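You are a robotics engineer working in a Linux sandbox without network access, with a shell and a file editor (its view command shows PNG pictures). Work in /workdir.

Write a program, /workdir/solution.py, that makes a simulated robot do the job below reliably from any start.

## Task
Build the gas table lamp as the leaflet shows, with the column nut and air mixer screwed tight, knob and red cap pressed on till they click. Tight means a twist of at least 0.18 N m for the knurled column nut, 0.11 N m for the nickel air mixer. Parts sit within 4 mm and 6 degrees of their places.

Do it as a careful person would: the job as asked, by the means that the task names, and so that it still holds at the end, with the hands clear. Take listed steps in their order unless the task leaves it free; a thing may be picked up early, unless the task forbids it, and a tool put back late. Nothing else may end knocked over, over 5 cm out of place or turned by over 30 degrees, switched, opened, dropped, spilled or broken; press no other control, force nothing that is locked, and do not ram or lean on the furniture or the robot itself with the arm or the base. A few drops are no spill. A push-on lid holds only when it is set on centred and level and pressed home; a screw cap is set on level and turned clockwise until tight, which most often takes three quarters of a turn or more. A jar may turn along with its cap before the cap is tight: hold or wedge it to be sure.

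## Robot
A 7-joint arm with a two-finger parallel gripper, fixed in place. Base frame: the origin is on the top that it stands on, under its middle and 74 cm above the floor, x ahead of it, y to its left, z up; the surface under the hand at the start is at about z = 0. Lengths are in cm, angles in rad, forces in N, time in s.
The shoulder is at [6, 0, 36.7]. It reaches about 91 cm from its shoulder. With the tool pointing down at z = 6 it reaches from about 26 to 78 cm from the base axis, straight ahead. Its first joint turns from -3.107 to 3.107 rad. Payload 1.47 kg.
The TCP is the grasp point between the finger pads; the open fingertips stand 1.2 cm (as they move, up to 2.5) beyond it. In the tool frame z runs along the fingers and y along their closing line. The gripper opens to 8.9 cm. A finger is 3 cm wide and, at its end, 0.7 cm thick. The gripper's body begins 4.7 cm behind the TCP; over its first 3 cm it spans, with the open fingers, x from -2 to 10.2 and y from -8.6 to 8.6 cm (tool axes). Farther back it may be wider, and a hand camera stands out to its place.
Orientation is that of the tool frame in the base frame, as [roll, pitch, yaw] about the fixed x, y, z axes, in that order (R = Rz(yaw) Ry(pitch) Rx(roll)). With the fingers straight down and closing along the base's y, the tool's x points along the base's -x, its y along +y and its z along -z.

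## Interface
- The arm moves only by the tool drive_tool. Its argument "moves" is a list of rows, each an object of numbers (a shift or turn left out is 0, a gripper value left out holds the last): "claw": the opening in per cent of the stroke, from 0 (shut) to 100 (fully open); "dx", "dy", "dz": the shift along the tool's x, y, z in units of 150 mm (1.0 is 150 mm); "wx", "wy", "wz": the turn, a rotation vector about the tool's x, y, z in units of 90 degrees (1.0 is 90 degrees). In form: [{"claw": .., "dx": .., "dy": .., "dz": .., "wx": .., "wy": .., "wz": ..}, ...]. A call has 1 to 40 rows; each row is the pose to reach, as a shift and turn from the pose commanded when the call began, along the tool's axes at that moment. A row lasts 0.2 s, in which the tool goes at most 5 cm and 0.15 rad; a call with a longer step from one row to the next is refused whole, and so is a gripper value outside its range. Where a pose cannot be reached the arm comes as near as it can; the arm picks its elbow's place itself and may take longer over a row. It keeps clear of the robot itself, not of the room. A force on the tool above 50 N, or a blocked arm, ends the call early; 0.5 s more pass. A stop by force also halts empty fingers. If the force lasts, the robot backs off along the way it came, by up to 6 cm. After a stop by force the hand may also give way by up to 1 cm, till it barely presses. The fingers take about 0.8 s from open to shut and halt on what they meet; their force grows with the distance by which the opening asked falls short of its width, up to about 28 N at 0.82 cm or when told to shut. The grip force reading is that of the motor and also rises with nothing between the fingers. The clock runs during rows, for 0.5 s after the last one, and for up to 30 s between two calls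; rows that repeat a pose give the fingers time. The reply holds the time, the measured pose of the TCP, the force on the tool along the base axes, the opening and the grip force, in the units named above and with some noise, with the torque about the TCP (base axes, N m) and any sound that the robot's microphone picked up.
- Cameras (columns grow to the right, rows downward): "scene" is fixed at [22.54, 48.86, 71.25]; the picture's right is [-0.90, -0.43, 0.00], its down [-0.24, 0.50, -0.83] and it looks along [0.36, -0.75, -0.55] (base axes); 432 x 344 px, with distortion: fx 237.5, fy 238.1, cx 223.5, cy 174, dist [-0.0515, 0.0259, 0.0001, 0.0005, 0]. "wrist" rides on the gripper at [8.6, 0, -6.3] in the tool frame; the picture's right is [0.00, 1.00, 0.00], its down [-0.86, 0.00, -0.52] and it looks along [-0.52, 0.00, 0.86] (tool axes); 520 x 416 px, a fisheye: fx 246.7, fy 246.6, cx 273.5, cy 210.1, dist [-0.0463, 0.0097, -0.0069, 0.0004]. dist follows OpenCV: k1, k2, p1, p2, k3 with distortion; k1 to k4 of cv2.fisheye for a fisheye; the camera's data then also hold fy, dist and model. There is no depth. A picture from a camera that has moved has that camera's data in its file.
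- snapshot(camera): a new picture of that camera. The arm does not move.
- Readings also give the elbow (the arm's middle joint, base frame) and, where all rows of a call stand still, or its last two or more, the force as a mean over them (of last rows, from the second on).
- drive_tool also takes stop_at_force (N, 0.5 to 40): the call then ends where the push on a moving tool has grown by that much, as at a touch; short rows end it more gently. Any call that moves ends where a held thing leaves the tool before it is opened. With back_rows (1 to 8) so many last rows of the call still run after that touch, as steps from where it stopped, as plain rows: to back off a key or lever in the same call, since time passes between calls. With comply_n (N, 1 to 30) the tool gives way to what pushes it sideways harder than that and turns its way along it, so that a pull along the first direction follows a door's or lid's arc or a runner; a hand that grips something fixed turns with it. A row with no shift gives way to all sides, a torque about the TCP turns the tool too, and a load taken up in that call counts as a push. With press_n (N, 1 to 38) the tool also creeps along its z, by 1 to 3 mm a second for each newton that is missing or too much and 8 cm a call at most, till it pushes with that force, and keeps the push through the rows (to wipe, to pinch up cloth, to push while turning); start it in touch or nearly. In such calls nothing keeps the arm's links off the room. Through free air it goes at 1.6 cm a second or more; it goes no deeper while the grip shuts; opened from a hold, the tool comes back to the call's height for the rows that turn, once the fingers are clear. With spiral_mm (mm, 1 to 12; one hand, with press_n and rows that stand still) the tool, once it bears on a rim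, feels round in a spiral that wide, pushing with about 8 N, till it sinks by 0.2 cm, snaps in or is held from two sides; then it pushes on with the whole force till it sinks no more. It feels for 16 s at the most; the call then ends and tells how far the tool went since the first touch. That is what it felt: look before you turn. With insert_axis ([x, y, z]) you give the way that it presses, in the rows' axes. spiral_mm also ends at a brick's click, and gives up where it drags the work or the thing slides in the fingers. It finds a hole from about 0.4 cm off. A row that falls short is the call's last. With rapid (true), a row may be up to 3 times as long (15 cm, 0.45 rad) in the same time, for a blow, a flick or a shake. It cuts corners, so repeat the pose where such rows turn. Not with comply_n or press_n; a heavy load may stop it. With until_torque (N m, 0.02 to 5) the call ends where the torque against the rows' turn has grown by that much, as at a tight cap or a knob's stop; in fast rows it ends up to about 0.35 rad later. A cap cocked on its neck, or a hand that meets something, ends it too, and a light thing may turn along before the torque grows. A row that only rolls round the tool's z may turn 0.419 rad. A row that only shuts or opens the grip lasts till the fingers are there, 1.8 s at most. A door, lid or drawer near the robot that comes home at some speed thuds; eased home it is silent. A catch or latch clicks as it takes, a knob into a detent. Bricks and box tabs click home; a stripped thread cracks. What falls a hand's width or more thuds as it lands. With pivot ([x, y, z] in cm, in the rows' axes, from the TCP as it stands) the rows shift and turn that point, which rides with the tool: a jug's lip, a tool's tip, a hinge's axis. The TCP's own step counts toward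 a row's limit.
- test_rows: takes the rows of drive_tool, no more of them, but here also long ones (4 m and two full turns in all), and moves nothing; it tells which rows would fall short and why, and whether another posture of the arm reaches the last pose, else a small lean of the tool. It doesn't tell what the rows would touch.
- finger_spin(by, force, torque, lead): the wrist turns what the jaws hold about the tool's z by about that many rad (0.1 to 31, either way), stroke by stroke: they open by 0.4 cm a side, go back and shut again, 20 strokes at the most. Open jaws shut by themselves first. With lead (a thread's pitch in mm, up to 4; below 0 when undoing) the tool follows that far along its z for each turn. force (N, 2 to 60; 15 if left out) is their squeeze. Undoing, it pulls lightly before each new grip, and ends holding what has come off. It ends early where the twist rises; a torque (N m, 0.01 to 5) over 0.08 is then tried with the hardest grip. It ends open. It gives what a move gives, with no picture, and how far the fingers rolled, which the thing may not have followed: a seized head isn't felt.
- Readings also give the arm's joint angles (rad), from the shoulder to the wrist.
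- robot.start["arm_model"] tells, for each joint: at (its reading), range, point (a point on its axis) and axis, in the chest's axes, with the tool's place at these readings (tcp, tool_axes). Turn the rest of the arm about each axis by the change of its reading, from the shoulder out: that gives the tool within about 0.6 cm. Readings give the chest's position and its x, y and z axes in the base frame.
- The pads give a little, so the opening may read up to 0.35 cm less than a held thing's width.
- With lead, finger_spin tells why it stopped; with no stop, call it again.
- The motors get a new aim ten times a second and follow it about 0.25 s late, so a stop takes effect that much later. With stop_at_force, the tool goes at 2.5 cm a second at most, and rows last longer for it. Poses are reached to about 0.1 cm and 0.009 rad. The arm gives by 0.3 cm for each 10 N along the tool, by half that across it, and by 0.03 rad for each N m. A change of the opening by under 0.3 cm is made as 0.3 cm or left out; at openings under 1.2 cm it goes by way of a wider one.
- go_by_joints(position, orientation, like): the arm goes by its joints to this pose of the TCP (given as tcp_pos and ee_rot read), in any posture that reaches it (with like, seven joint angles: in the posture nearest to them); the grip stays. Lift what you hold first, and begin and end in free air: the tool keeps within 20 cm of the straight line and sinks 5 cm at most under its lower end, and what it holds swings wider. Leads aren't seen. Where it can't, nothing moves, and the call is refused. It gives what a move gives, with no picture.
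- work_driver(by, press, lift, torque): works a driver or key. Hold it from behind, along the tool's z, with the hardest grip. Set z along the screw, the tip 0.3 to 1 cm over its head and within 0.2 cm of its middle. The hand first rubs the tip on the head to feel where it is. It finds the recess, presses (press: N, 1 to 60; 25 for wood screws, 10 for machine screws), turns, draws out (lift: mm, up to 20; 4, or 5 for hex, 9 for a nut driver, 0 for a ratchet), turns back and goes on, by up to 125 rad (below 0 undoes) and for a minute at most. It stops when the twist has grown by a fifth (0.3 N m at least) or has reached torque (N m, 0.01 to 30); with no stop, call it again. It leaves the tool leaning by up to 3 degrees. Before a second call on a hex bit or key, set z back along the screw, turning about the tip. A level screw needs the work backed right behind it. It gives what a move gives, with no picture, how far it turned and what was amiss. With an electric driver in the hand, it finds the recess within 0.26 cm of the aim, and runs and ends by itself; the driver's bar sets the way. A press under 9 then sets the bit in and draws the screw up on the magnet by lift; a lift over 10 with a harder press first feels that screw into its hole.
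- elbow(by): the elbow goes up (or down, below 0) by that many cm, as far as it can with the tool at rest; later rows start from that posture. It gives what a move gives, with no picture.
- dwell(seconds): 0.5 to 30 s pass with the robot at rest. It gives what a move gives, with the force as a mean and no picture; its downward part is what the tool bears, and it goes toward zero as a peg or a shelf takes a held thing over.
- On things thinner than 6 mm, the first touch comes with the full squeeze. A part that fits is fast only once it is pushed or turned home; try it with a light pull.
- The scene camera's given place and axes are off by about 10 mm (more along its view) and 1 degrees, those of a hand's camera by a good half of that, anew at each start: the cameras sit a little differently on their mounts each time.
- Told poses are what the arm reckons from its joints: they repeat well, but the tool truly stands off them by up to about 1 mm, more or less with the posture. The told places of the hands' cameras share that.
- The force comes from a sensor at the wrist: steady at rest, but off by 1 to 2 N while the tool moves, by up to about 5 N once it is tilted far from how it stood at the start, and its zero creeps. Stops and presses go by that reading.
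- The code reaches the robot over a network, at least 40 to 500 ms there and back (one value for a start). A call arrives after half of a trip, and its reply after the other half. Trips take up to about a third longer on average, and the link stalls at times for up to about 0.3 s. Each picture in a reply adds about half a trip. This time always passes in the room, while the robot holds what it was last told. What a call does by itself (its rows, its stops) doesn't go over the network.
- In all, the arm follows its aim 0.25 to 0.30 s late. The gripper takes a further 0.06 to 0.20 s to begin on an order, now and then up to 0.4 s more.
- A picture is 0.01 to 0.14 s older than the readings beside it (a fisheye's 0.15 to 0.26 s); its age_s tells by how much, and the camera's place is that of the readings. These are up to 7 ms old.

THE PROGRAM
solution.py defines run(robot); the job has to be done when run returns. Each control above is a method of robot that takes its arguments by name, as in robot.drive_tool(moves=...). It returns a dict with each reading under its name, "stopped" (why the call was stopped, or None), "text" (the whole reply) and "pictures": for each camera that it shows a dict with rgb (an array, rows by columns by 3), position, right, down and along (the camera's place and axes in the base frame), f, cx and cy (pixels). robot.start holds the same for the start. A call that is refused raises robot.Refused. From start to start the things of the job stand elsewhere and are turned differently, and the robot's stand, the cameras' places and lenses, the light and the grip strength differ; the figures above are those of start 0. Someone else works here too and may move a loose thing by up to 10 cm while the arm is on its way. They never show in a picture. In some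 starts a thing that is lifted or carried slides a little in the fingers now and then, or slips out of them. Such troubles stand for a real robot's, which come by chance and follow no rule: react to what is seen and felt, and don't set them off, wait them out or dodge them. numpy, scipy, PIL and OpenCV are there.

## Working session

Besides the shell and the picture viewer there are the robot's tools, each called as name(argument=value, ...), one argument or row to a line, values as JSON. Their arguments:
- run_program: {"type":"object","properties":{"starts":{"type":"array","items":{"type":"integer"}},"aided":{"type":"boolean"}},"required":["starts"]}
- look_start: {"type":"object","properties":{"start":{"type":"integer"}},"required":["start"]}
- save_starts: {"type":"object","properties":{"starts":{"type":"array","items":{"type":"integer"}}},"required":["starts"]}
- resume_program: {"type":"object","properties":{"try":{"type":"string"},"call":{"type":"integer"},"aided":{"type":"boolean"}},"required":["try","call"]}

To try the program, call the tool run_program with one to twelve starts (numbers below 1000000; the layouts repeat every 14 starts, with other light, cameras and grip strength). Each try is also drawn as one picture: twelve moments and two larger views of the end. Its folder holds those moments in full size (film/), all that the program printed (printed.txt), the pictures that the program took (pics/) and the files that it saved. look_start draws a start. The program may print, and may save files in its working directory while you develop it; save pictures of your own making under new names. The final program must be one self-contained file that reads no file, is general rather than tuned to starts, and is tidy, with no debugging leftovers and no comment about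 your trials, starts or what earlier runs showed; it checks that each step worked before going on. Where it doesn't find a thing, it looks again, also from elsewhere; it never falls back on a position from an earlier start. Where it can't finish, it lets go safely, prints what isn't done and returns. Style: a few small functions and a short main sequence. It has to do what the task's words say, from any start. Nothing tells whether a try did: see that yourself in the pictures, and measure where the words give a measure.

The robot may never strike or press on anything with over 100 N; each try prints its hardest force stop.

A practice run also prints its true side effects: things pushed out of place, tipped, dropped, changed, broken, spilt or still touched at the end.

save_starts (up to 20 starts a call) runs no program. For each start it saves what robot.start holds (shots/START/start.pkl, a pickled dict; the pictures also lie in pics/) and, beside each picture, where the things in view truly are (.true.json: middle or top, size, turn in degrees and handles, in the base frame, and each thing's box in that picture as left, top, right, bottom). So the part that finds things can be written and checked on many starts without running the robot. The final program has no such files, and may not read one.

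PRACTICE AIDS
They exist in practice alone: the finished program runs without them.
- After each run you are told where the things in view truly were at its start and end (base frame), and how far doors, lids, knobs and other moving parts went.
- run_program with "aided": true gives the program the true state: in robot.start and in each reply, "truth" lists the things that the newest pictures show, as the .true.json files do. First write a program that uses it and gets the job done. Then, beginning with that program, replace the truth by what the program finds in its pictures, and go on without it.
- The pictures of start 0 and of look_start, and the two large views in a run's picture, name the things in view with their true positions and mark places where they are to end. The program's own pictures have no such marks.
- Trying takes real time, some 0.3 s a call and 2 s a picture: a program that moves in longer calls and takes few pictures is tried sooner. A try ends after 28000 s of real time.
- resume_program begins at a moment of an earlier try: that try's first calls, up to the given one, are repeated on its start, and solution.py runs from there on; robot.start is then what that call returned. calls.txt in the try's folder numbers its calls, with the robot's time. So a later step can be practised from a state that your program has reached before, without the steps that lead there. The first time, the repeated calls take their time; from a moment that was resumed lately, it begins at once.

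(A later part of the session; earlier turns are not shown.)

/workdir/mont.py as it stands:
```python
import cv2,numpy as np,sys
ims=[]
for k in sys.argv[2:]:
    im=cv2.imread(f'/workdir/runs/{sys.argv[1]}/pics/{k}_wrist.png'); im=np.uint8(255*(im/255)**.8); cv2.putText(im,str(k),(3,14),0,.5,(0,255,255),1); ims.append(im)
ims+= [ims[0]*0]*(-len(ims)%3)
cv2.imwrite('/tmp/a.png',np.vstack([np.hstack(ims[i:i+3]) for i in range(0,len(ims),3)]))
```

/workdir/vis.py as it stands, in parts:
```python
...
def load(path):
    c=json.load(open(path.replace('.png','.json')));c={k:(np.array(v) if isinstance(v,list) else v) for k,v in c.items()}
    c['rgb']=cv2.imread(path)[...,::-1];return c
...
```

run_program(
  starts=[62,63,64,65,66,67,68,69,70,71,72,73],
)

```text
start 62: the program ran to its end; ended at 1063 s after 485 calls; force stops 0; side effects: none; picture: runs/029_start62/film.png
truly, at the start (base frame, cm): table lamp foot middle [32.8, -38.2, 5.1], turned -92.0 degrees; brass foot cover middle [21.4, -21.4, 1.6], turned -89.0 degrees; bronze spindle middle [19.9, -53.4, 1.9], turned -87.0 degrees; blue china ball middle [34.4, -59.8, 2.4], turned -87.0 degrees; copper collar middle [20.3, -60.0, 1.4], turned -87.0 degrees; air shutter ring middle [27.3, -59.6, 1.7], turned -87.0 degrees; blued mixing tube middle [42.1, -72.0, 3.3], turned -87.0 degrees; pierced gallery middle [31.4, -21.2, 1.8], turned -89.0 degrees; bronze burner head middle [27.7, -66.2, 1.9], turned -87.0 degrees; white lamp mantle middle [35.1, -72.4, 3.4], turned -87.0 degrees; shade carrier middle [23.6, -7.1, 1.5], turned -89.0 degrees; glass chimney middle [42.1, -60.7, 5.9], turned -87.0 degrees; green glass shade middle [38.8, -6.8, 4.3], turned -89.0 degrees; nickel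 shade crown middle [41.4, -21.1, 1.5], turned -89.0 degrees; copper smoke cowl middle [37.4, -52.4, 2.5], turned -87.0 degrees; knurled column nut middle [20.7, -66.6, 2.2], turned -87.0 degrees
truly, at the end (base frame, cm): table lamp foot middle [32.8, -38.2, 5.1], turned -91.0 degrees; brass foot cover middle [32.8, -36.8, 2.3], turned -87.0 degrees; white lamp mantle middle [32.8, -36.8, 19.1], turned -112.0 degrees; shade carrier middle [32.7, -36.8, 15.6], turned -101.0 degrees; glass chimney middle [32.7, -36.8, 20.1], turned -82.0 degrees; green glass shade middle [32.7, -36.8, 18.7], turned -131.0 degrees; nickel shade crown middle [32.7, -36.8, 21.8], turned -93.0 degrees; copper smoke cowl middle [32.7, -36.9, 25.9], turned -82.0 degrees; black gas knob middle [32.6, -43.0, 3.2], turned -68.0 degrees; gas table lamp leaflet middle [57.9, -40.8, 13.3], turned -90.0 degrees

start 63: the program ran to its end; ended at 1255 s after 521 calls; force stops 0; side effects: none; picture: runs/029_start63/film.png
truly, at the start (base frame, cm): table lamp foot middle [34.3, -39.3, 5.1], turned -84.0 degrees; brass foot cover middle [20.5, -21.6, 1.6], turned -90.0 degrees; bronze spindle middle [21.3, -54.0, 1.9], turned -90.0 degrees; blue china ball middle [35.4, -61.2, 2.4], turned -90.0 degrees; copper collar middle [21.3, -60.6, 1.4], turned -90.0 degrees; air shutter ring middle [28.3, -60.6, 1.7], turned -90.0 degrees; blued mixing tube middle [42.3, -73.8, 3.3], turned -90.0 degrees; pierced gallery middle [30.5, -21.6, 1.8], turned -90.0 degrees; bronze burner head middle [28.3, -67.2, 1.9], turned -90.0 degrees; white lamp mantle middle [35.3, -73.8, 3.4], turned -90.0 degrees; shade carrier middle [23.0, -7.3, 1.5], turned -90.0 degrees;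 glass chimney middle [43.0, -62.6, 5.9], turned -90.0 degrees; green glass shade middle [38.2, -7.4, 4.3], turned -90.0 degrees; nickel shade crown middle [40.5, -21.7, 1.5], turned -90.0 degrees; copper smoke cowl middle [38.8, -54.0, 2.5], turned -90.0 degrees; knurled column nut middle [21.3, -67.2, 2.2], turned -90.0 degrees
truly, at the end (base frame, cm): table lamp foot middle [34.3, -39.3, 5.1], turned -84.0 degrees; brass foot cover middle [34.2, -37.9, 2.3], turned -86.0 degrees; blue china ball middle [34.2, -37.9, 6.5], turned 31.0 degrees; white lamp mantle middle [34.3, -37.9, 19.1], turned -165.0 degrees; shade carrier middle [34.2, -37.9, 15.6], turned -101.0 degrees; glass chimney middle [34.3, -37.8, 20.1], turned -84.0 degrees; green glass shade middle [34.3, -37.8, 18.7], turned -130.0 degrees; nickel shade crown middle [34.3, -37.8, 21.8], turned -91.0 degrees; copper smoke cowl middle [34.3, -37.8, 25.9], turned -85.0 degrees; black gas knob middle [34.8, -44.0, 3.2], turned -68.0 degrees; gas table lamp leaflet middle [57.8, -37.6, 13.3], turned -88.0 degrees
knob: the arm fell short (None)

start 64: the program ran to its end; ended at 1096 s after 518 calls; force stops 0; side effects: none; picture: runs/029_start64/film.png
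truly, at the start (base frame, cm): table lamp foot middle [34.0, -38.9, 5.1], turned -101.0 degrees; brass foot cover middle [21.3, -22.8, 1.6], turned -85.0 degrees; bronze spindle middle [21.3, -54.0, 1.9], turned -90.0 degrees; blue china ball middle [35.4, -61.2, 2.4], turned -90.0 degrees; copper collar middle [21.3, -60.6, 1.4], turned -90.0 degrees; air shutter ring middle [28.3, -60.6, 1.7], turned -90.0 degrees; blued mixing tube middle [42.3, -73.8, 3.3], turned -90.0 degrees; pierced gallery middle [31.3, -22.0, 1.8], turned -85.0 degrees; bronze burner head middle [28.3, -67.2, 1.9], turned -90.0 degrees; white lamp mantle middle [35.3, -73.8, 3.4], turned -90.0 degrees; shade carrier middle [22.5, -8.4, 1.5], turned -85.0 degrees; glass chimney middle [43.0, -62.6, 5.9], turned -90.0 degrees; green glass shade middle [37.6, -7.1, 4.3], turned -85.0 degrees; nickel shade crown middle [41.2, -21.1, 1.5], turned -85.0 degrees; copper smoke cowl middle [38.8, -54.0, 2.5], turned -90.0 degrees; knurled column nut middle [21.3, -67.2, 2.2], turned -90.0 degrees
truly, at the end (base frame, cm): table lamp foot middle [33.9, -38.9, 5.1], turned -101.0 degrees; brass foot cover middle [34.2, -37.5, 2.3], turned -86.0 degrees; blue china ball middle [34.2, -37.5, 6.5], turned 30.0 degrees; white lamp mantle middle [34.3, -37.5, 19.1], turned -167.0 degrees; shade carrier middle [34.3, -37.4, 15.6], turned -100.0 degrees; glass chimney middle [34.3, -37.4, 20.1], turned -85.0 degrees; green glass shade middle [34.4, -37.4, 18.7], turned -125.0 degrees; nickel shade crown middle [34.4, -37.4, 21.8], turned -87.0 degrees; copper smoke cowl middle [34.4, -37.4, 25.9], turned -84.0 degrees; black gas knob middle [33.0, -43.6, 3.2], turned -67.0 degrees; gas table lamp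 leaflet middle [57.7, -40.8, 13.3], turned -90.0 degrees
spindle: it slipped out of the fingers
chimney: it slipped out of the fingers
chimney: it slipped out of the fingers

start 65: the program ran to its end; ended at 939 s after 412 calls; force stops 0; side effects: none; picture: runs/029_start65/film.png
truly, at the start (base frame, cm): table lamp foot middle [25.8, -40.0, 5.1], turned -93.0 degrees; brass foot cover middle [16.8, -22.8, 1.6], turned -90.0 degrees; bronze spindle middle [16.3, -54.0, 1.9], turned -90.0 degrees; blue china ball middle [30.4, -61.2, 2.4], turned -90.0 degrees; copper collar middle [16.3, -60.6, 1.4], turned -90.0 degrees; air shutter ring middle [23.3, -60.6, 1.7], turned -90.0 degrees; blued mixing tube middle [37.3, -73.8, 3.3], turned -90.0 degrees; pierced gallery middle [26.8, -22.8, 1.8], turned -90.0 degrees; bronze burner head middle [23.3, -67.2, 1.9], turned -90.0 degrees; white lamp mantle middle [30.3, -73.8, 3.4], turned -90.0 degrees; shade carrier middle [19.2, -8.5, 1.5], turned -90.0 degrees; glass chimney middle [38.0, -62.6, 5.9], turned -90.0 degrees; green glass shade middle [34.4, -8.5, 4.3], turned -90.0 degrees; nickel shade crown middle [36.8, -22.8, 1.5], turned -90.0 degrees; copper smoke cowl middle [33.8, -54.0, 2.5], turned -90.0 degrees; knurled column nut middle [16.3, -67.2, 2.2], turned -90.0 degrees
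truly, at the end (base frame, cm): table lamp foot middle [25.7, -39.9, 5.1], turned -93.0 degrees; brass foot cover middle [25.9, -38.6, 2.3], turned -89.0 degrees; blue china ball middle [25.8, -38.5, 6.5], turned 26.0 degrees; pierced gallery middle [25.8, -38.6, 15.5], turned -105.0 degrees; white lamp mantle middle [25.7, -38.6, 19.1], turned -65.0 degrees; shade carrier middle [19.2, -8.5, 1.5], turned -90.0 degrees; glass chimney middle [38.0, -62.6, 5.9], turned -90.0 degrees; green glass shade middle [34.4, -8.5, 4.3], turned -90.0 degrees; nickel shade crown middle [36.8, -22.8, 1.5], turned -90.0 degrees; copper smoke cowl middle [33.8, -54.0, 2.5], turned -90.0 degrees; black gas knob middle [25.5, -44.7, 3.2], turned -75.0 degrees; lamp shade parts board middle [26.8, -14.0, 0.5], turned -90.0 degrees; lantern plinth middle [21.8, 11.0, 6.9], turned -90.0 degrees; gas governor body middle [40.8, 11.0, 3.2], turned -90.0 degrees
shade carrier: the arm fell short (None)
shade carrier: the arm fell short (None)
shade carrier: the arm fell short (None)
shade carrier: the arm fell short (None)
shade carrier: the arm fell short (None)
shade carrier: the arm fell short (None)
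Stopped: the shade carrier could not be fitted. Not done: shade carrier, chimney, shade, shade crown, smoke cowl.
The hand is not clear: the arm fell short (None).

start 66: the program ran to its end; ended at 1050 s after 483 calls; force stops 0; side effects: none; picture: runs/029_start66/film.png
truly, at the start (base frame, cm): table lamp foot middle [30.3, -39.2, 5.1], turned -88.0 degrees; brass foot cover middle [20.3, -22.1, 1.6], turned -91.0 degrees; bronze spindle middle [20.6, -54.0, 1.9], turned -92.0 degrees; blue china ball middle [34.5, -61.6, 2.4], turned -92.0 degrees; copper collar middle [20.4, -60.6, 1.4], turned -92.0 degrees; air shutter ring middle [27.4, -60.8, 1.7], turned -92.0 degrees; blued mixing tube middle [41.0, -74.4, 3.3], turned -92.0 degrees; pierced gallery middle [30.3, -22.4, 1.8], turned -91.0 degrees; bronze burner head middle [27.2, -67.4, 1.9], turned -92.0 degrees; white lamp mantle middle [34.0, -74.2, 3.4], turned -92.0 degrees; shade carrier middle [23.0, -7.9, 1.5], turned -91.0 degrees; glass chimney middle [42.1, -63.2, 5.9], turned -92.0 degrees; green glass shade middle [38.2, -8.2, 4.3], turned -91.0 degrees; nickel shade crown middle [40.3, -22.6, 1.5], turned -91.0 degrees; copper smoke cowl middle [38.1, -54.5, 2.5], turned -92.0 degrees; knurled column nut middle [20.2, -67.2, 2.2], turned -92.0 degrees
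truly, at the end (base frame, cm): table lamp foot middle [30.3, -39.2, 5.1], turned -88.0 degrees; brass foot cover middle [30.2, -37.8, 2.3], turned -93.0 degrees; white lamp mantle middle [30.2, -37.7, 19.1], turned -99.0 degrees; shade carrier middle [30.3, -37.8, 15.6], turned -113.0 degrees; glass chimney middle [30.3, -37.8, 20.1], turned -89.0 degrees; green glass shade middle [30.3, -37.8, 18.7], turned -133.0 degrees; nickel shade crown middle [30.3, -37.8, 21.8], turned -96.0 degrees; copper smoke cowl middle [30.3, -37.8, 25.9], turned -90.0 degrees; black gas knob middle [30.5, -44.0, 3.2], turned -72.0 degrees; gas table lamp leaflet middle [57.1, -37.9, 13.3], turned -90.0 degrees

start 67: the program ran to its end; ended at 1226 s after 519 calls; force stops 0; side effects: none; picture: runs/029_start67/film.png
truly, at the start (base frame, cm): table lamp foot middle [30.6, -38.4, 5.1], turned -87.0 degrees; brass foot cover middle [21.1, -21.5, 1.6], turned -90.0 degrees; bronze spindle middle [20.9, -54.5, 1.9], turned -92.0 degrees; blue china ball middle [34.8, -62.1, 2.4], turned -92.0 degrees; copper collar middle [20.7, -61.1, 1.4], turned -92.0 degrees; air shutter ring middle [27.7, -61.3, 1.7], turned -92.0 degrees; blued mixing tube middle [41.3, -74.9, 3.3], turned -92.0 degrees; pierced gallery middle [31.1, -21.4, 1.8], turned -90.0 degrees; bronze burner head middle [27.5, -67.9, 1.9], turned -92.0 degrees; white lamp mantle middle [34.3, -74.7, 3.4], turned -92.0 degrees; shade carrier middle [23.5, -7.2, 1.5], turned -90.0 degrees; glass chimney middle [42.3, -63.7, 5.9], turned -92.0 degrees; green glass shade middle [38.7, -7.1, 4.3], turned -90.0 degrees; nickel shade crown middle [41.1, -21.4, 1.5], turned -90.0 degrees;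 copper smoke cowl middle [38.4, -55.0, 2.5], turned -92.0 degrees; knurled column nut middle [20.5, -67.7, 2.2], turned -92.0 degrees
truly, at the end (base frame, cm): table lamp foot middle [30.6, -38.4, 5.1], turned -87.0 degrees; brass foot cover middle [30.5, -37.0, 2.3], turned -89.0 degrees; white lamp mantle middle [30.6, -37.0, 19.1], turned -149.0 degrees; shade carrier middle [30.5, -36.9, 15.6], turned -113.0 degrees; glass chimney middle [30.5, -36.9, 20.1], turned -88.0 degrees; green glass shade middle [30.5, -37.0, 18.7], turned -134.0 degrees; nickel shade crown middle [30.5, -37.0, 21.8], turned -95.0 degrees; copper smoke cowl middle [30.4, -36.9, 25.9], turned -89.0 degrees; black gas knob middle [30.8, -43.2, 3.2], turned -71.0 degrees; gas table lamp leaflet middle [57.3, -38.1, 13.3], turned -91.0 degrees

start 68: the program ran to its end; ended at 1273 s after 585 calls; force stops 0; side effects: none; picture: runs/029_start68/film.png
truly, at the start (base frame, cm): table lamp foot middle [32.4, -39.2, 5.1], turned -93.0 degrees; brass foot cover middle [20.7, -23.8, 1.6], turned -91.0 degrees; bronze spindle middle [21.3, -54.0, 1.9], turned -90.0 degrees; blue china ball middle [35.4, -61.2, 2.4], turned -90.0 degrees; copper collar middle [21.3, -60.6, 1.4], turned -90.0 degrees; air shutter ring middle [28.3, -60.6, 1.7], turned -90.0 degrees; blued mixing tube middle [42.3, -73.8, 3.3], turned -90.0 degrees; pierced gallery middle [30.7, -23.9, 1.8], turned -91.0 degrees; bronze burner head middle [28.3, -67.2, 1.9], turned -90.0 degrees; white lamp mantle middle [35.3, -73.8, 3.4], turned -90.0 degrees; shade carrier middle [23.3, -9.5, 1.5], turned -91.0 degrees; glass chimney middle [43.0, -62.6, 5.9], turned -90.0 degrees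; green glass shade middle [38.5, -9.7, 4.3], turned -91.0 degrees; nickel shade crown middle [40.7, -24.1, 1.5], turned -91.0 degrees; copper smoke cowl middle [38.8, -54.0, 2.5], turned -90.0 degrees; knurled column nut middle [21.3, -67.2, 2.2], turned -90.0 degrees
truly, at the end (base frame, cm): table lamp foot middle [32.4, -39.1, 5.1], turned -93.0 degrees; brass foot cover middle [32.5, -37.8, 2.3], turned -89.0 degrees; bronze spindle middle [32.5, -37.8, 4.0], turned -71.0 degrees; blue china ball middle [32.5, -37.8, 6.5], turned 29.0 degrees; copper collar middle [32.5, -37.7, 8.5], turned -79.0 degrees; air shutter ring middle [32.5, -37.7, 11.8], turned -68.0 degrees; blued mixing tube middle [41.8, -70.0, 2.1], turned 170.0 degrees; pierced gallery middle [30.7, -23.9, 1.8], turned -91.0 degrees; bronze burner head middle [28.4, -67.3, 1.9], turned -91.0 degrees; white lamp mantle middle [35.2, -73.5, 3.4], turned -87.0 degrees; shade carrier middle [23.3, -9.5, 1.5], turned -91.0 degrees; glass chimney middle [43.2, -55.8, 3.2], turned 2.0 degrees; green glass shade middle [38.5, -9.7, 4.3], turned -91.0 degrees; nickel shade crown middle [40.7, -24.1, 1.5], turned -91.0 degrees; copper smoke cowl middle [38.4, -54.4, 2.5], turned -86.0 degrees; knurled column nut middle [32.5, -37.7, 10.3], turned -164.0 degrees
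column nut: it slipped out of the fingers
column nut: it slipped out of the fingers
column nut: it slipped out of the fingers
mixing tube: the fingers missed it
mixing tube: the fingers missed it
mixing tube: the fingers missed it
mixing tube: the fingers missed it
mixing tube: the fingers missed it
mixing tube: the fingers missed it
Stopped: the mixing tube could not be fitted. Not done: mixing tube, gallery, burner head, mantle, shade carrier, chimney, shade, shade crown, smoke cowl.

start 69: the program ran to its end; ended at 1291 s after 495 calls; force stops 0; side effects: none; picture: runs/029_start69/film.png
truly, at the start (base frame, cm): table lamp foot middle [29.7, -38.8, 5.1], turned -89.0 degrees; brass foot cover middle [20.8, -22.8, 1.6], turned -85.0 degrees; bronze spindle middle [21.3, -54.0, 1.9], turned -90.0 degrees; blue china ball middle [35.4, -61.2, 2.4], turned -90.0 degrees; copper collar middle [21.3, -60.6, 1.4], turned -90.0 degrees; air shutter ring middle [28.3, -60.6, 1.7], turned -90.0 degrees; blued mixing tube middle [42.3, -73.8, 3.3], turned -90.0 degrees; pierced gallery middle [30.8, -22.0, 1.8], turned -85.0 degrees; bronze burner head middle [28.3, -67.2, 1.9], turned -90.0 degrees; white lamp mantle middle [35.3, -73.8, 3.4], turned -90.0 degrees; shade carrier middle [22.0, -8.4, 1.5], turned -85.0 degrees; glass chimney middle [43.0, -62.6, 5.9], turned -90.0 degrees; green glass shade middle [37.2, -7.1, 4.3], turned -85.0 degrees; nickel shade crown middle [40.8, -21.1, 1.5], turned -85.0 degrees; copper smoke cowl middle [38.8, -54.0, 2.5], turned -90.0 degrees; knurled column nut middle [21.3, -67.2, 2.2], turned -90.0 degrees
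truly, at the end (base frame, cm): table lamp foot middle [29.7, -38.8, 5.1], turned -89.0 degrees; white lamp mantle middle [29.7, -37.4, 19.1], turned -149.0 degrees; shade carrier middle [29.7, -37.3, 15.6], turned -115.0 degrees; glass chimney middle [29.7, -37.3, 20.1], turned -88.0 degrees; green glass shade middle [29.7, -37.3, 18.7], turned -130.0 degrees; nickel shade crown middle [29.7, -37.3, 21.8], turned -102.0 degrees; copper smoke cowl middle [29.7, -37.4, 25.9], turned -89.0 degrees; black gas knob middle [29.8, -43.6, 3.2], turned -73.0 degrees; gas table lamp leaflet middle [58.5, -38.2, 13.3], turned -90.0 degrees

start 70: the program ran to its end; ended at 1262 s after 611 calls; force stops 1, the hardest at 50 N; side effects: none; picture: runs/029_start70/film.png
truly, at the start (base frame, cm): table lamp foot middle [33.2, -40.5, 5.1], turned -91.0 degrees; brass foot cover middle [19.0, -22.6, 1.6], turned -97.0 degrees; bronze spindle middle [19.2, -53.7, 1.9], turned -90.0 degrees; blue china ball middle [33.3, -61.0, 2.4], turned -90.0 degrees; copper collar middle [19.2, -60.3, 1.4], turned -90.0 degrees; air shutter ring middle [26.2, -60.3, 1.7], turned -90.0 degrees; blued mixing tube middle [40.1, -73.6, 3.3], turned -90.0 degrees; pierced gallery middle [29.0, -23.7, 1.8], turned -97.0 degrees; bronze burner head middle [26.2, -66.9, 1.9], turned -90.0 degrees; white lamp mantle middle [33.1, -73.6, 3.4], turned -90.0 degrees; shade carrier middle [23.1, -8.6, 1.5], turned -97.0 degrees; glass chimney middle [40.9, -62.4, 5.9], turned -90.0 degrees; green glass shade middle [38.2, -10.4, 4.3], turned -97.0 degrees; nickel shade crown middle [38.9, -24.9, 1.5], turned -97.0 degrees; copper smoke cowl middle [36.7, -53.8, 2.5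], turned -90.0 degrees; knurled column nut middle [19.2, -66.9, 2.2], turned -90.0 degrees
truly, at the end (base frame, cm): table lamp foot middle [33.1, -40.3, 5.1], turned -91.0 degrees; brass foot cover middle [33.1, -38.9, 2.3], turned -91.0 degrees; blue china ball middle [33.1, -38.9, 6.5], turned 30.0 degrees; shade carrier middle [33.1, -38.9, 15.6], turned -125.0 degrees; glass chimney middle [33.2, -38.9, 20.1], turned -84.0 degrees; green glass shade middle [33.2, -38.9, 18.7], turned -134.0 degrees; nickel shade crown middle [33.2, -38.9, 21.8], turned -94.0 degrees; copper smoke cowl middle [33.2, -38.8, 25.9], turned -85.0 degrees; black gas knob middle [33.1, -45.1, 3.2], turned -69.0 degrees; gas table lamp leaflet middle [57.0, -39.0, 13.3], turned -90.0 degrees
red cap: it does not go in

start 71: the program ran to its end; ended at 1306 s after 521 calls; force stops 1, the hardest at 50 N; side effects: none; picture: runs/029_start71/film.png
truly, at the start (base frame, cm): table lamp foot middle [33.4, -39.5, 5.1], turned -97.0 degrees; brass foot cover middle [20.6, -21.7, 1.6], turned -90.0 degrees; bronze spindle middle [20.8, -54.7, 1.9], turned -89.0 degrees; blue china ball middle [35.0, -61.6, 2.4], turned -89.0 degrees; copper collar middle [20.9, -61.3, 1.4], turned -89.0 degrees; air shutter ring middle [27.9, -61.1, 1.7], turned -89.0 degrees; blued mixing tube middle [42.2, -74.0, 3.3], turned -89.0 degrees; pierced gallery middle [30.6, -21.8, 1.8], turned -90.0 degrees; bronze burner head middle [28.1, -67.7, 1.9], turned -89.0 degrees; white lamp mantle middle [35.2, -74.2, 3.4], turned -89.0 degrees; shade carrier middle [23.1, -7.4, 1.5], turned -90.0 degrees; glass chimney middle [42.7, -62.8, 5.9], turned -89.0 degrees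; green glass shade middle [38.3, -7.5, 4.3], turned -90.0 degrees; nickel shade crown middle [40.6, -21.9, 1.5], turned -90.0 degrees; copper smoke cowl middle [38.3, -54.3, 2.5], turned -89.0 degrees; knurled column nut middle [21.1, -67.9, 2.2], turned -89.0 degrees
truly, at the end (base frame, cm): table lamp foot middle [33.4, -39.5, 5.1], turned -97.0 degrees; brass foot cover middle [33.5, -38.1, 2.3], turned -87.0 degrees; shade carrier middle [33.6, -38.1, 15.6], turned -100.0 degrees; glass chimney middle [33.6, -38.1, 20.1], turned -83.0 degrees; green glass shade middle [33.7, -38.1, 18.7], turned -131.0 degrees; nickel shade crown middle [33.7, -38.1, 21.8], turned -92.0 degrees; copper smoke cowl middle [33.7, -38.1, 25.9], turned -84.0 degrees; black gas knob middle [32.8, -44.3, 3.2], turned -59.0 degrees; gas table lamp leaflet middle [57.0, -39.0, 13.3], turned -90.0 degrees

start 72: the program ran to its end; ended at 1170 s after 521 calls; force stops 0; side effects: none; picture: runs/029_start72/film.png
truly, at the start (base frame, cm): table lamp foot middle [34.1, -39.3, 5.1], turned -97.0 degrees; brass foot cover middle [21.4, -22.3, 1.6], turned -89.0 degrees; bronze spindle middle [20.6, -54.7, 1.9], turned -92.0 degrees; blue china ball middle [34.5, -62.4, 2.4], turned -92.0 degrees; copper collar middle [20.4, -61.3, 1.4], turned -92.0 degrees; air shutter ring middle [27.4, -61.5, 1.7], turned -92.0 degrees; blued mixing tube middle [40.9, -75.2, 3.3], turned -92.0 degrees; pierced gallery middle [31.4, -22.1, 1.8], turned -89.0 degrees; bronze burner head middle [27.2, -68.1, 1.9], turned -92.0 degrees; white lamp mantle middle [33.9, -74.9, 3.4], turned -92.0 degrees; shade carrier middle [23.5, -7.9, 1.5], turned -89.0 degrees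; glass chimney middle [42.0, -64.0, 5.9], turned -92.0 degrees; green glass shade middle [38.7, -7.7, 4.3], turned -89.0 degrees; nickel shade crown middle [41.4, -21.9, 1.5], turned -89.0 degrees; copper smoke cowl middle [38.1, -55.3, 2.5], turned -92.0 degrees; knurled column nut middle [20.2, -67.9, 2.2], turned -92.0 degrees
truly, at the end (base frame, cm): table lamp foot middle [34.1, -39.3, 5.1], turned -97.0 degrees; brass foot cover middle [34.3, -38.0, 2.3], turned -87.0 degrees; blue china ball middle [34.3, -38.0, 6.5], turned 30.0 degrees; shade carrier middle [34.4, -37.9, 15.6], turned -108.0 degrees; glass chimney middle [34.4, -37.9, 20.1], turned -85.0 degrees; green glass shade middle [34.4, -37.9, 18.7], turned -129.0 degrees; nickel shade crown middle [34.4, -37.9, 21.8], turned -100.0 degrees; copper smoke cowl middle [34.4, -37.9, 25.9], turned -85.0 degrees; black gas knob middle [33.6, -44.1, 3.2], turned -61.0 degrees; gas table lamp leaflet middle [57.7, -40.4, 13.3], turned -92.0 degrees

start 73: the program ran to its end; ended at 1255 s after 568 calls; force stops 0; side effects: none; picture: runs/029_start73/film.png
truly, at the start (base frame, cm): table lamp foot middle [34.4, -38.5, 5.1], turned -82.0 degrees; brass foot cover middle [19.8, -21.5, 1.6], turned -93.0 degrees; bronze spindle middle [20.5, -53.1, 1.9], turned -93.0 degrees; blue china ball middle [34.1, -61.1, 2.4], turned -93.0 degrees; copper collar middle [20.1, -59.7, 1.4], turned -93.0 degrees; air shutter ring middle [27.1, -60.1, 1.7], turned -93.0 degrees; blued mixing tube middle [40.4, -74.0, 3.3], turned -93.0 degrees; pierced gallery middle [29.8, -22.1, 1.8], turned -93.0 degrees; bronze burner head middle [26.7, -66.7, 1.9], turned -93.0 degrees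; white lamp mantle middle [33.4, -73.7, 3.4], turned -93.0 degrees; shade carrier middle [23.0, -7.4, 1.5], turned -93.0 degrees; glass chimney middle [41.7, -62.9, 5.9], turned -93.0 degrees; green glass shade middle [38.2, -8.3, 4.3], turned -93.0 degrees; nickel shade crown middle [39.8, -22.7, 1.5], turned -93.0 degrees; copper smoke cowl middle [37.9, -54.1, 2.5], turned -93.0 degrees; knurled column nut middle [19.7, -66.3, 2.2], turned -93.0 degrees
truly, at the end (base frame, cm): table lamp foot middle [34.4, -38.5, 5.1], turned -82.0 degrees; brass foot cover middle [34.2, -37.1, 2.3], turned -88.0 degrees; white lamp mantle middle [34.3, -37.1, 19.1], turned -116.0 degrees; shade carrier middle [34.3, -37.1, 15.6], turned -103.0 degrees; glass chimney middle [34.3, -37.1, 20.1], turned -87.0 degrees; green glass shade middle [34.4, -37.1, 18.7], turned -131.0 degrees; nickel shade crown middle [34.4, -37.1, 21.8], turned -92.0 degrees; copper smoke cowl middle [34.4, -37.1, 25.9], turned -87.0 degrees; black gas knob middle [35.1, -43.3, 3.2], turned -100.0 degrees; gas table lamp leaflet middle [57.8, -38.0, 13.3], turned -88.0 degrees
mixing tube: it slipped out of the fingers
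```

```bash
cd /workdir && cat > pl.py <<'EOF'
import json,glob,sys
d='/workdir/runs/'+sys.argv[1]
P=sorted(glob.glob(d+'/pics/*wrist.json'))[1:]
S=[l.split() for l in open(d+'/calls.txt') if 'snapshot' in l]
for i,(f,s) in enumerate(zip(P,S)):
    if int(sys.argv[2])<=int(s[0])<=int(sys.argv[3]):
        j=json.load(open(f)); print(f.split('/')[-1][:3]+'/c'+s[0], [round(x) for x in j['position']], end='; ')
print([l.split()[0] for l in open(d+'/calls.txt') if 'go_by' in l])
EOF
python3 pl.py 029_start68 380 470
```

```text
444/c397 [24, -38, 22]; 446/c399 [28, -55, 23]; 449/c402 [31, -63, 15]; 457/c410 [33, -38, 23]; 459/c412 [37, -45, 23]; 477/c428 [24, -41, 24]; 480/c431 [28, -61, 25]; 482/c433 [37, -58, 25]; 485/c436 [20, -64, 22]; 488/c439 [15, -63, 28]; 490/c441 [33, -73, 28]; 492/c443 [40, -54, 28]; 495/c446 [28, -62, 22]; 498/c449 [31, -70, 14]; 506/c456 [33, -38, 25]; 508/c458 [37, -45, 25]; 514/c464 [37, -45, 24]; 517/c467 [22, -76, 24]; 520/c470 [24, -82, 19]; ['20', '281', '388', '421']
```

```bash
cd /workdir && python3 pl.py 029_start68 466 540; python3 pl.py 029_start68 1 300; python3 mont.py 029_start68 446 480 488 490 492 517
```

```text
517/c467 [22, -76, 24]; 520/c470 [24, -82, 19]; 528/c478 [8, -71, 28]; 530/c480 [23, -78, 28]; 532/c482 [33, -66, 28]; 538/c487 [22, -76, 24]; 541/c490 [23, -82, 19]; 549/c498 [8, -71, 28]; 551/c500 [23, -78, 28]; 553/c502 [33, -66, 28]; 558/c507 [22, -76, 24]; 561/c510 [23, -82, 19]; 570/c518 [8, -71, 28]; 572/c520 [23, -78, 28]; 574/c522 [33, -66, 28]; 579/c527 [22, -76, 24]; 582/c530 [23, -82, 19]; 590/c538 [8, -71, 28]; 592/c540 [23, -78, 28]; ['20', '281', '388', '421']
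002/c2 [31, -41, 45]; 005/c4 [50, -19, 44]; 007/c6 [34, -2, 28]; 010/c8 [43, -22, 28]; 012/c10 [21, -24, 28]; 015/c12 [20, -38, 30]; 017/c14 [29, -51, 30]; 020/c16 [43, -42, 30]; 022/c18 [35, -28, 30]; 027/c22 [42, -54, 28]; 030/c24 [36, -74, 28]; 032/c26 [18, -64, 28]; 036/c28 [28, -74, 25]; 039/c31 [30, -80, 17]; 050/c39 [33, -33, 25]; 053/c42 [36, -38, 17]; 086/c69 [38, -39, 17]; 090/c72 [21, -74, 24]; 093/c75 [22, -81, 17]; 103/c83 [32, -44, 25]; 106/c86 [36, -50, 17]; 187/c159 [36, -51, 18]; 191/c162 [24, -30, 22]; 194/c165 [25, -31, 13]; 202/c172 [33, -38, 22]; 205/c175 [37, -45, 21]; 211/c180 [37, -45, 21]; 214/c183 [21, -54, 22]; 217/c186 [24, -62, 14]; 225/c193 [33, -38, 22]; 227/c195 [37, -45, 22]; 234/c201 [37, -45, 21]; 237/c204 [35, -60, 22]; 240/c207 [27, -62, 15]; 248/c214 [32, -38, 22]; 250/c216 [37, -45, 21]; 257/c222 [37, -45, 21]; 260/c225 [21, -61, 22]; 263/c228 [25, -68, 13]; 271/c235 [33, -38, 22]; 274/c238 [37, -45, 21]; 280/c244 [37, -45, 21]; 284/c247 [21, -67, 22]; 287/c250 [25, -75, 15]; 296/c259 [21, -67, 22]; 298/c261 [30, -64, 22]; 301/c263 [13, -71, 22]; 304/c266 [8, -68, 28]; 306/c268 [24, -78, 28]; 308/c270 [34, -62, 28]; 310/c272 [21, -67, 22]; 312/c274 [30, -64, 22]; 315/c276 [13, -71, 22]; 318/c279 [8, -68, 28]; 322/c283 [24, -78, 28]; 324/c285 [34, -62, 28]; 326/c287 [21, -67, 22]; 328/c289 [30, -64, 22]; 331/c291 [13, -71, 22]; 334/c294 [8, -68, 28]; 336/c296 [24, -78, 28]; 338/c298 [34, -62, 28]; 340/c300 [21, -67, 22]; ['20', '281', '388', '421']
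```

View /tmp/a.png

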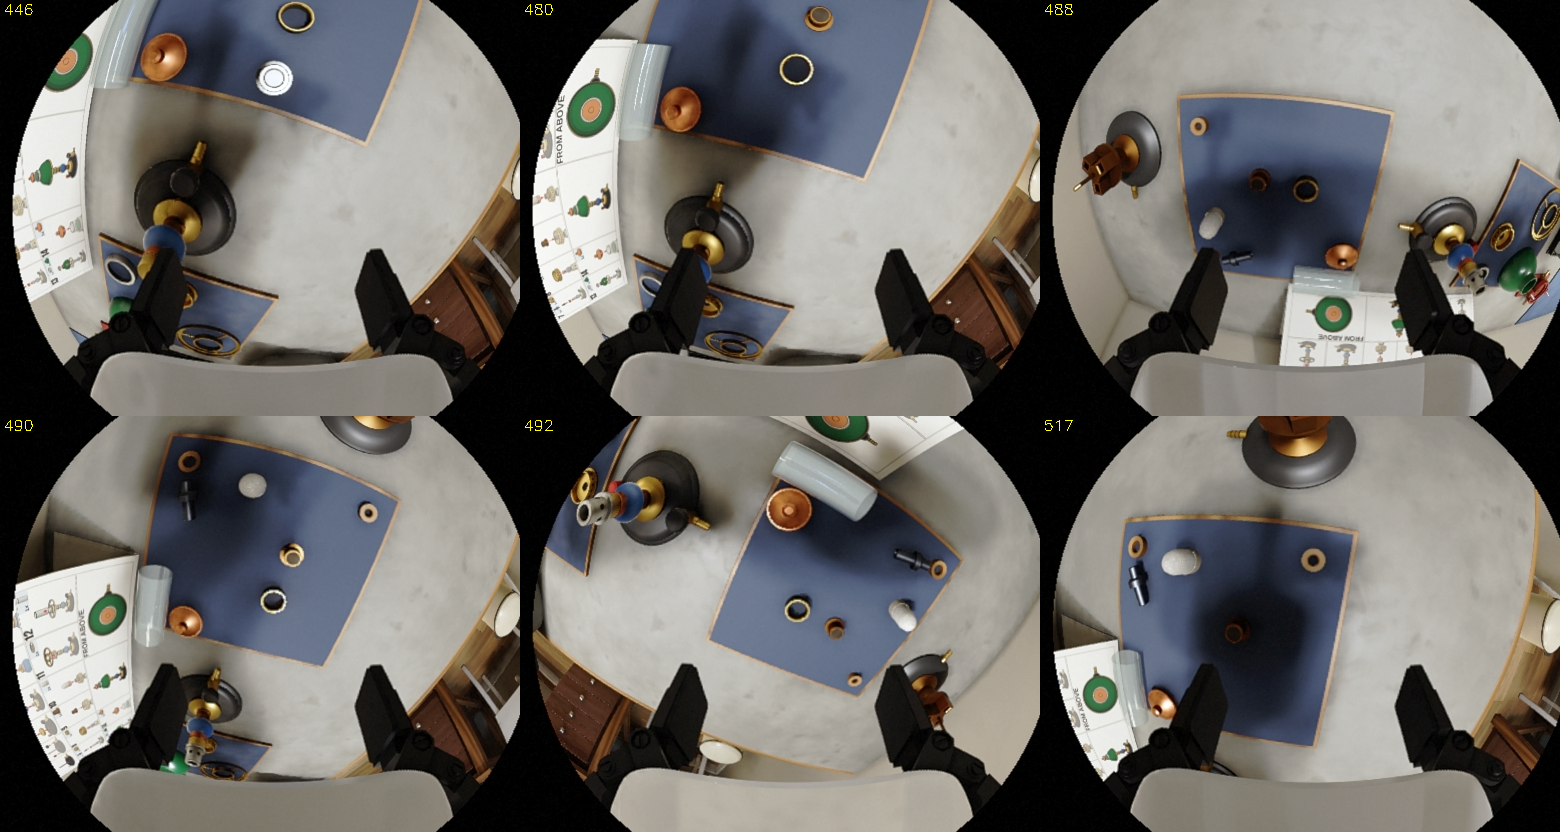

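```bash
cd /workdir && python3 pl.py 029_start68 299 400; python3 mont.py 029_start68 284 287 296 306 308 322
```

```text
340/c300 [21, -67, 22]; 342/c302 [30, -64, 22]; 345/c304 [13, -71, 22]; 348/c307 [8, -68, 28]; 350/c309 [24, -78, 28]; 352/c311 [34, -62, 28]; 354/c313 [21, -74, 24]; 357/c316 [25, -80, 17]; 367/c325 [21, -74, 25]; 369/c327 [30, -74, 24]; 371/c329 [12, -74, 25]; 374/c332 [7, -71, 28]; 376/c334 [22, -78, 28]; 378/c336 [33, -66, 28]; 381/c338 [26, -60, 22]; 384/c341 [34, -63, 15]; 393/c350 [26, -60, 22]; 395/c352 [29, -51, 22]; 397/c354 [22, -68, 22]; 401/c357 [34, -63, 15]; 404/c360 [26, -60, 22]; 406/c362 [29, -52, 22]; 408/c364 [22, -68, 22]; 411/c367 [34, -63, 15]; 418/c374 [32, -38, 22]; 421/c377 [37, -45, 21]; 444/c397 [24, -38, 22]; 446/c399 [28, -55, 23]; ['20', '281', '388', '421']
```

View /tmp/a.png

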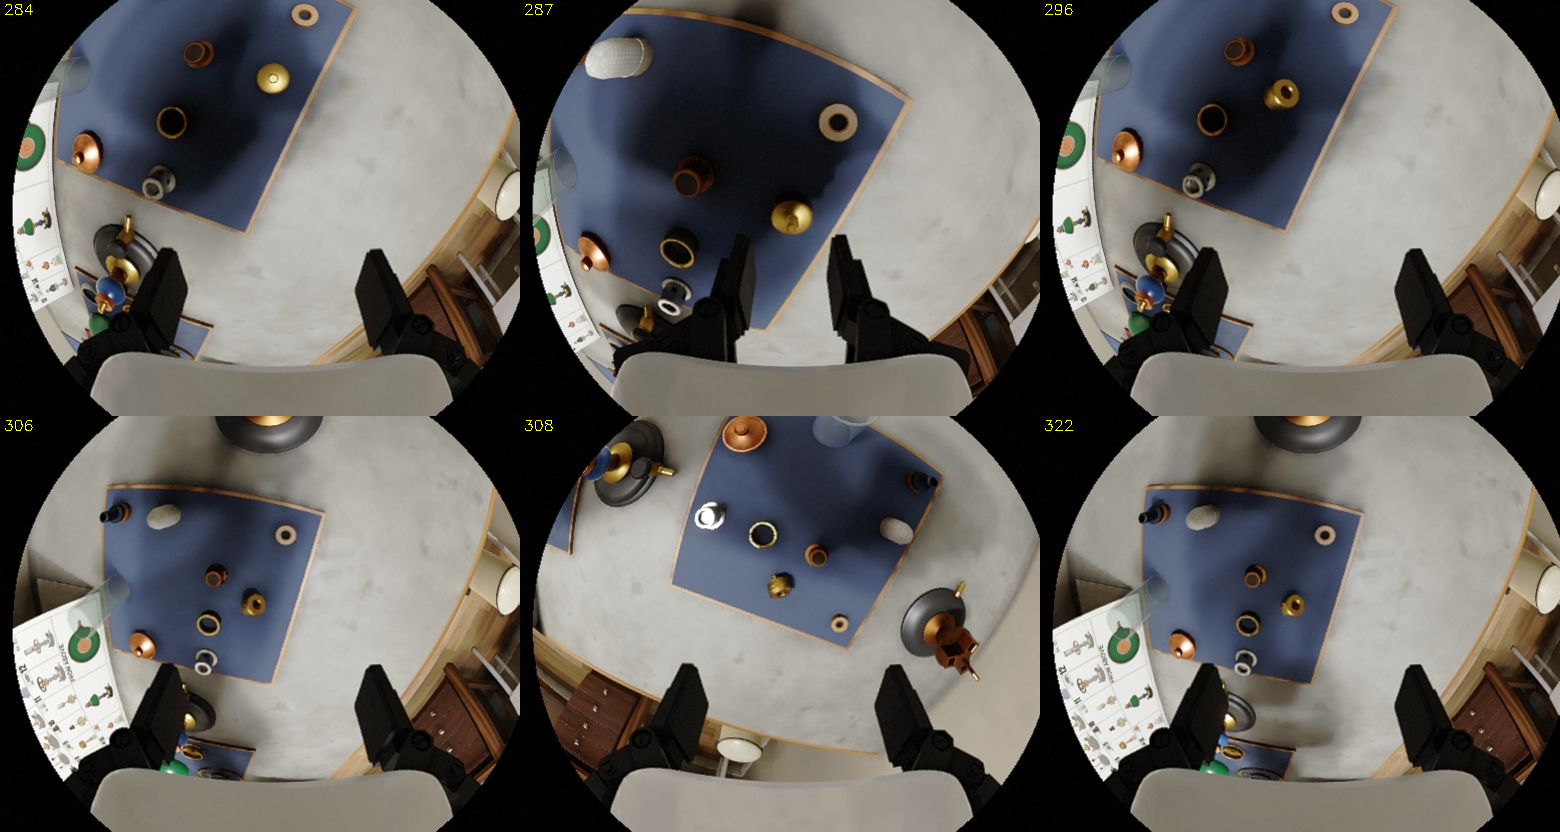

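```bash
cd /workdir && python3 mont.py 029_start68 357 367 376 384 401 411
```

```text
(no output)
```

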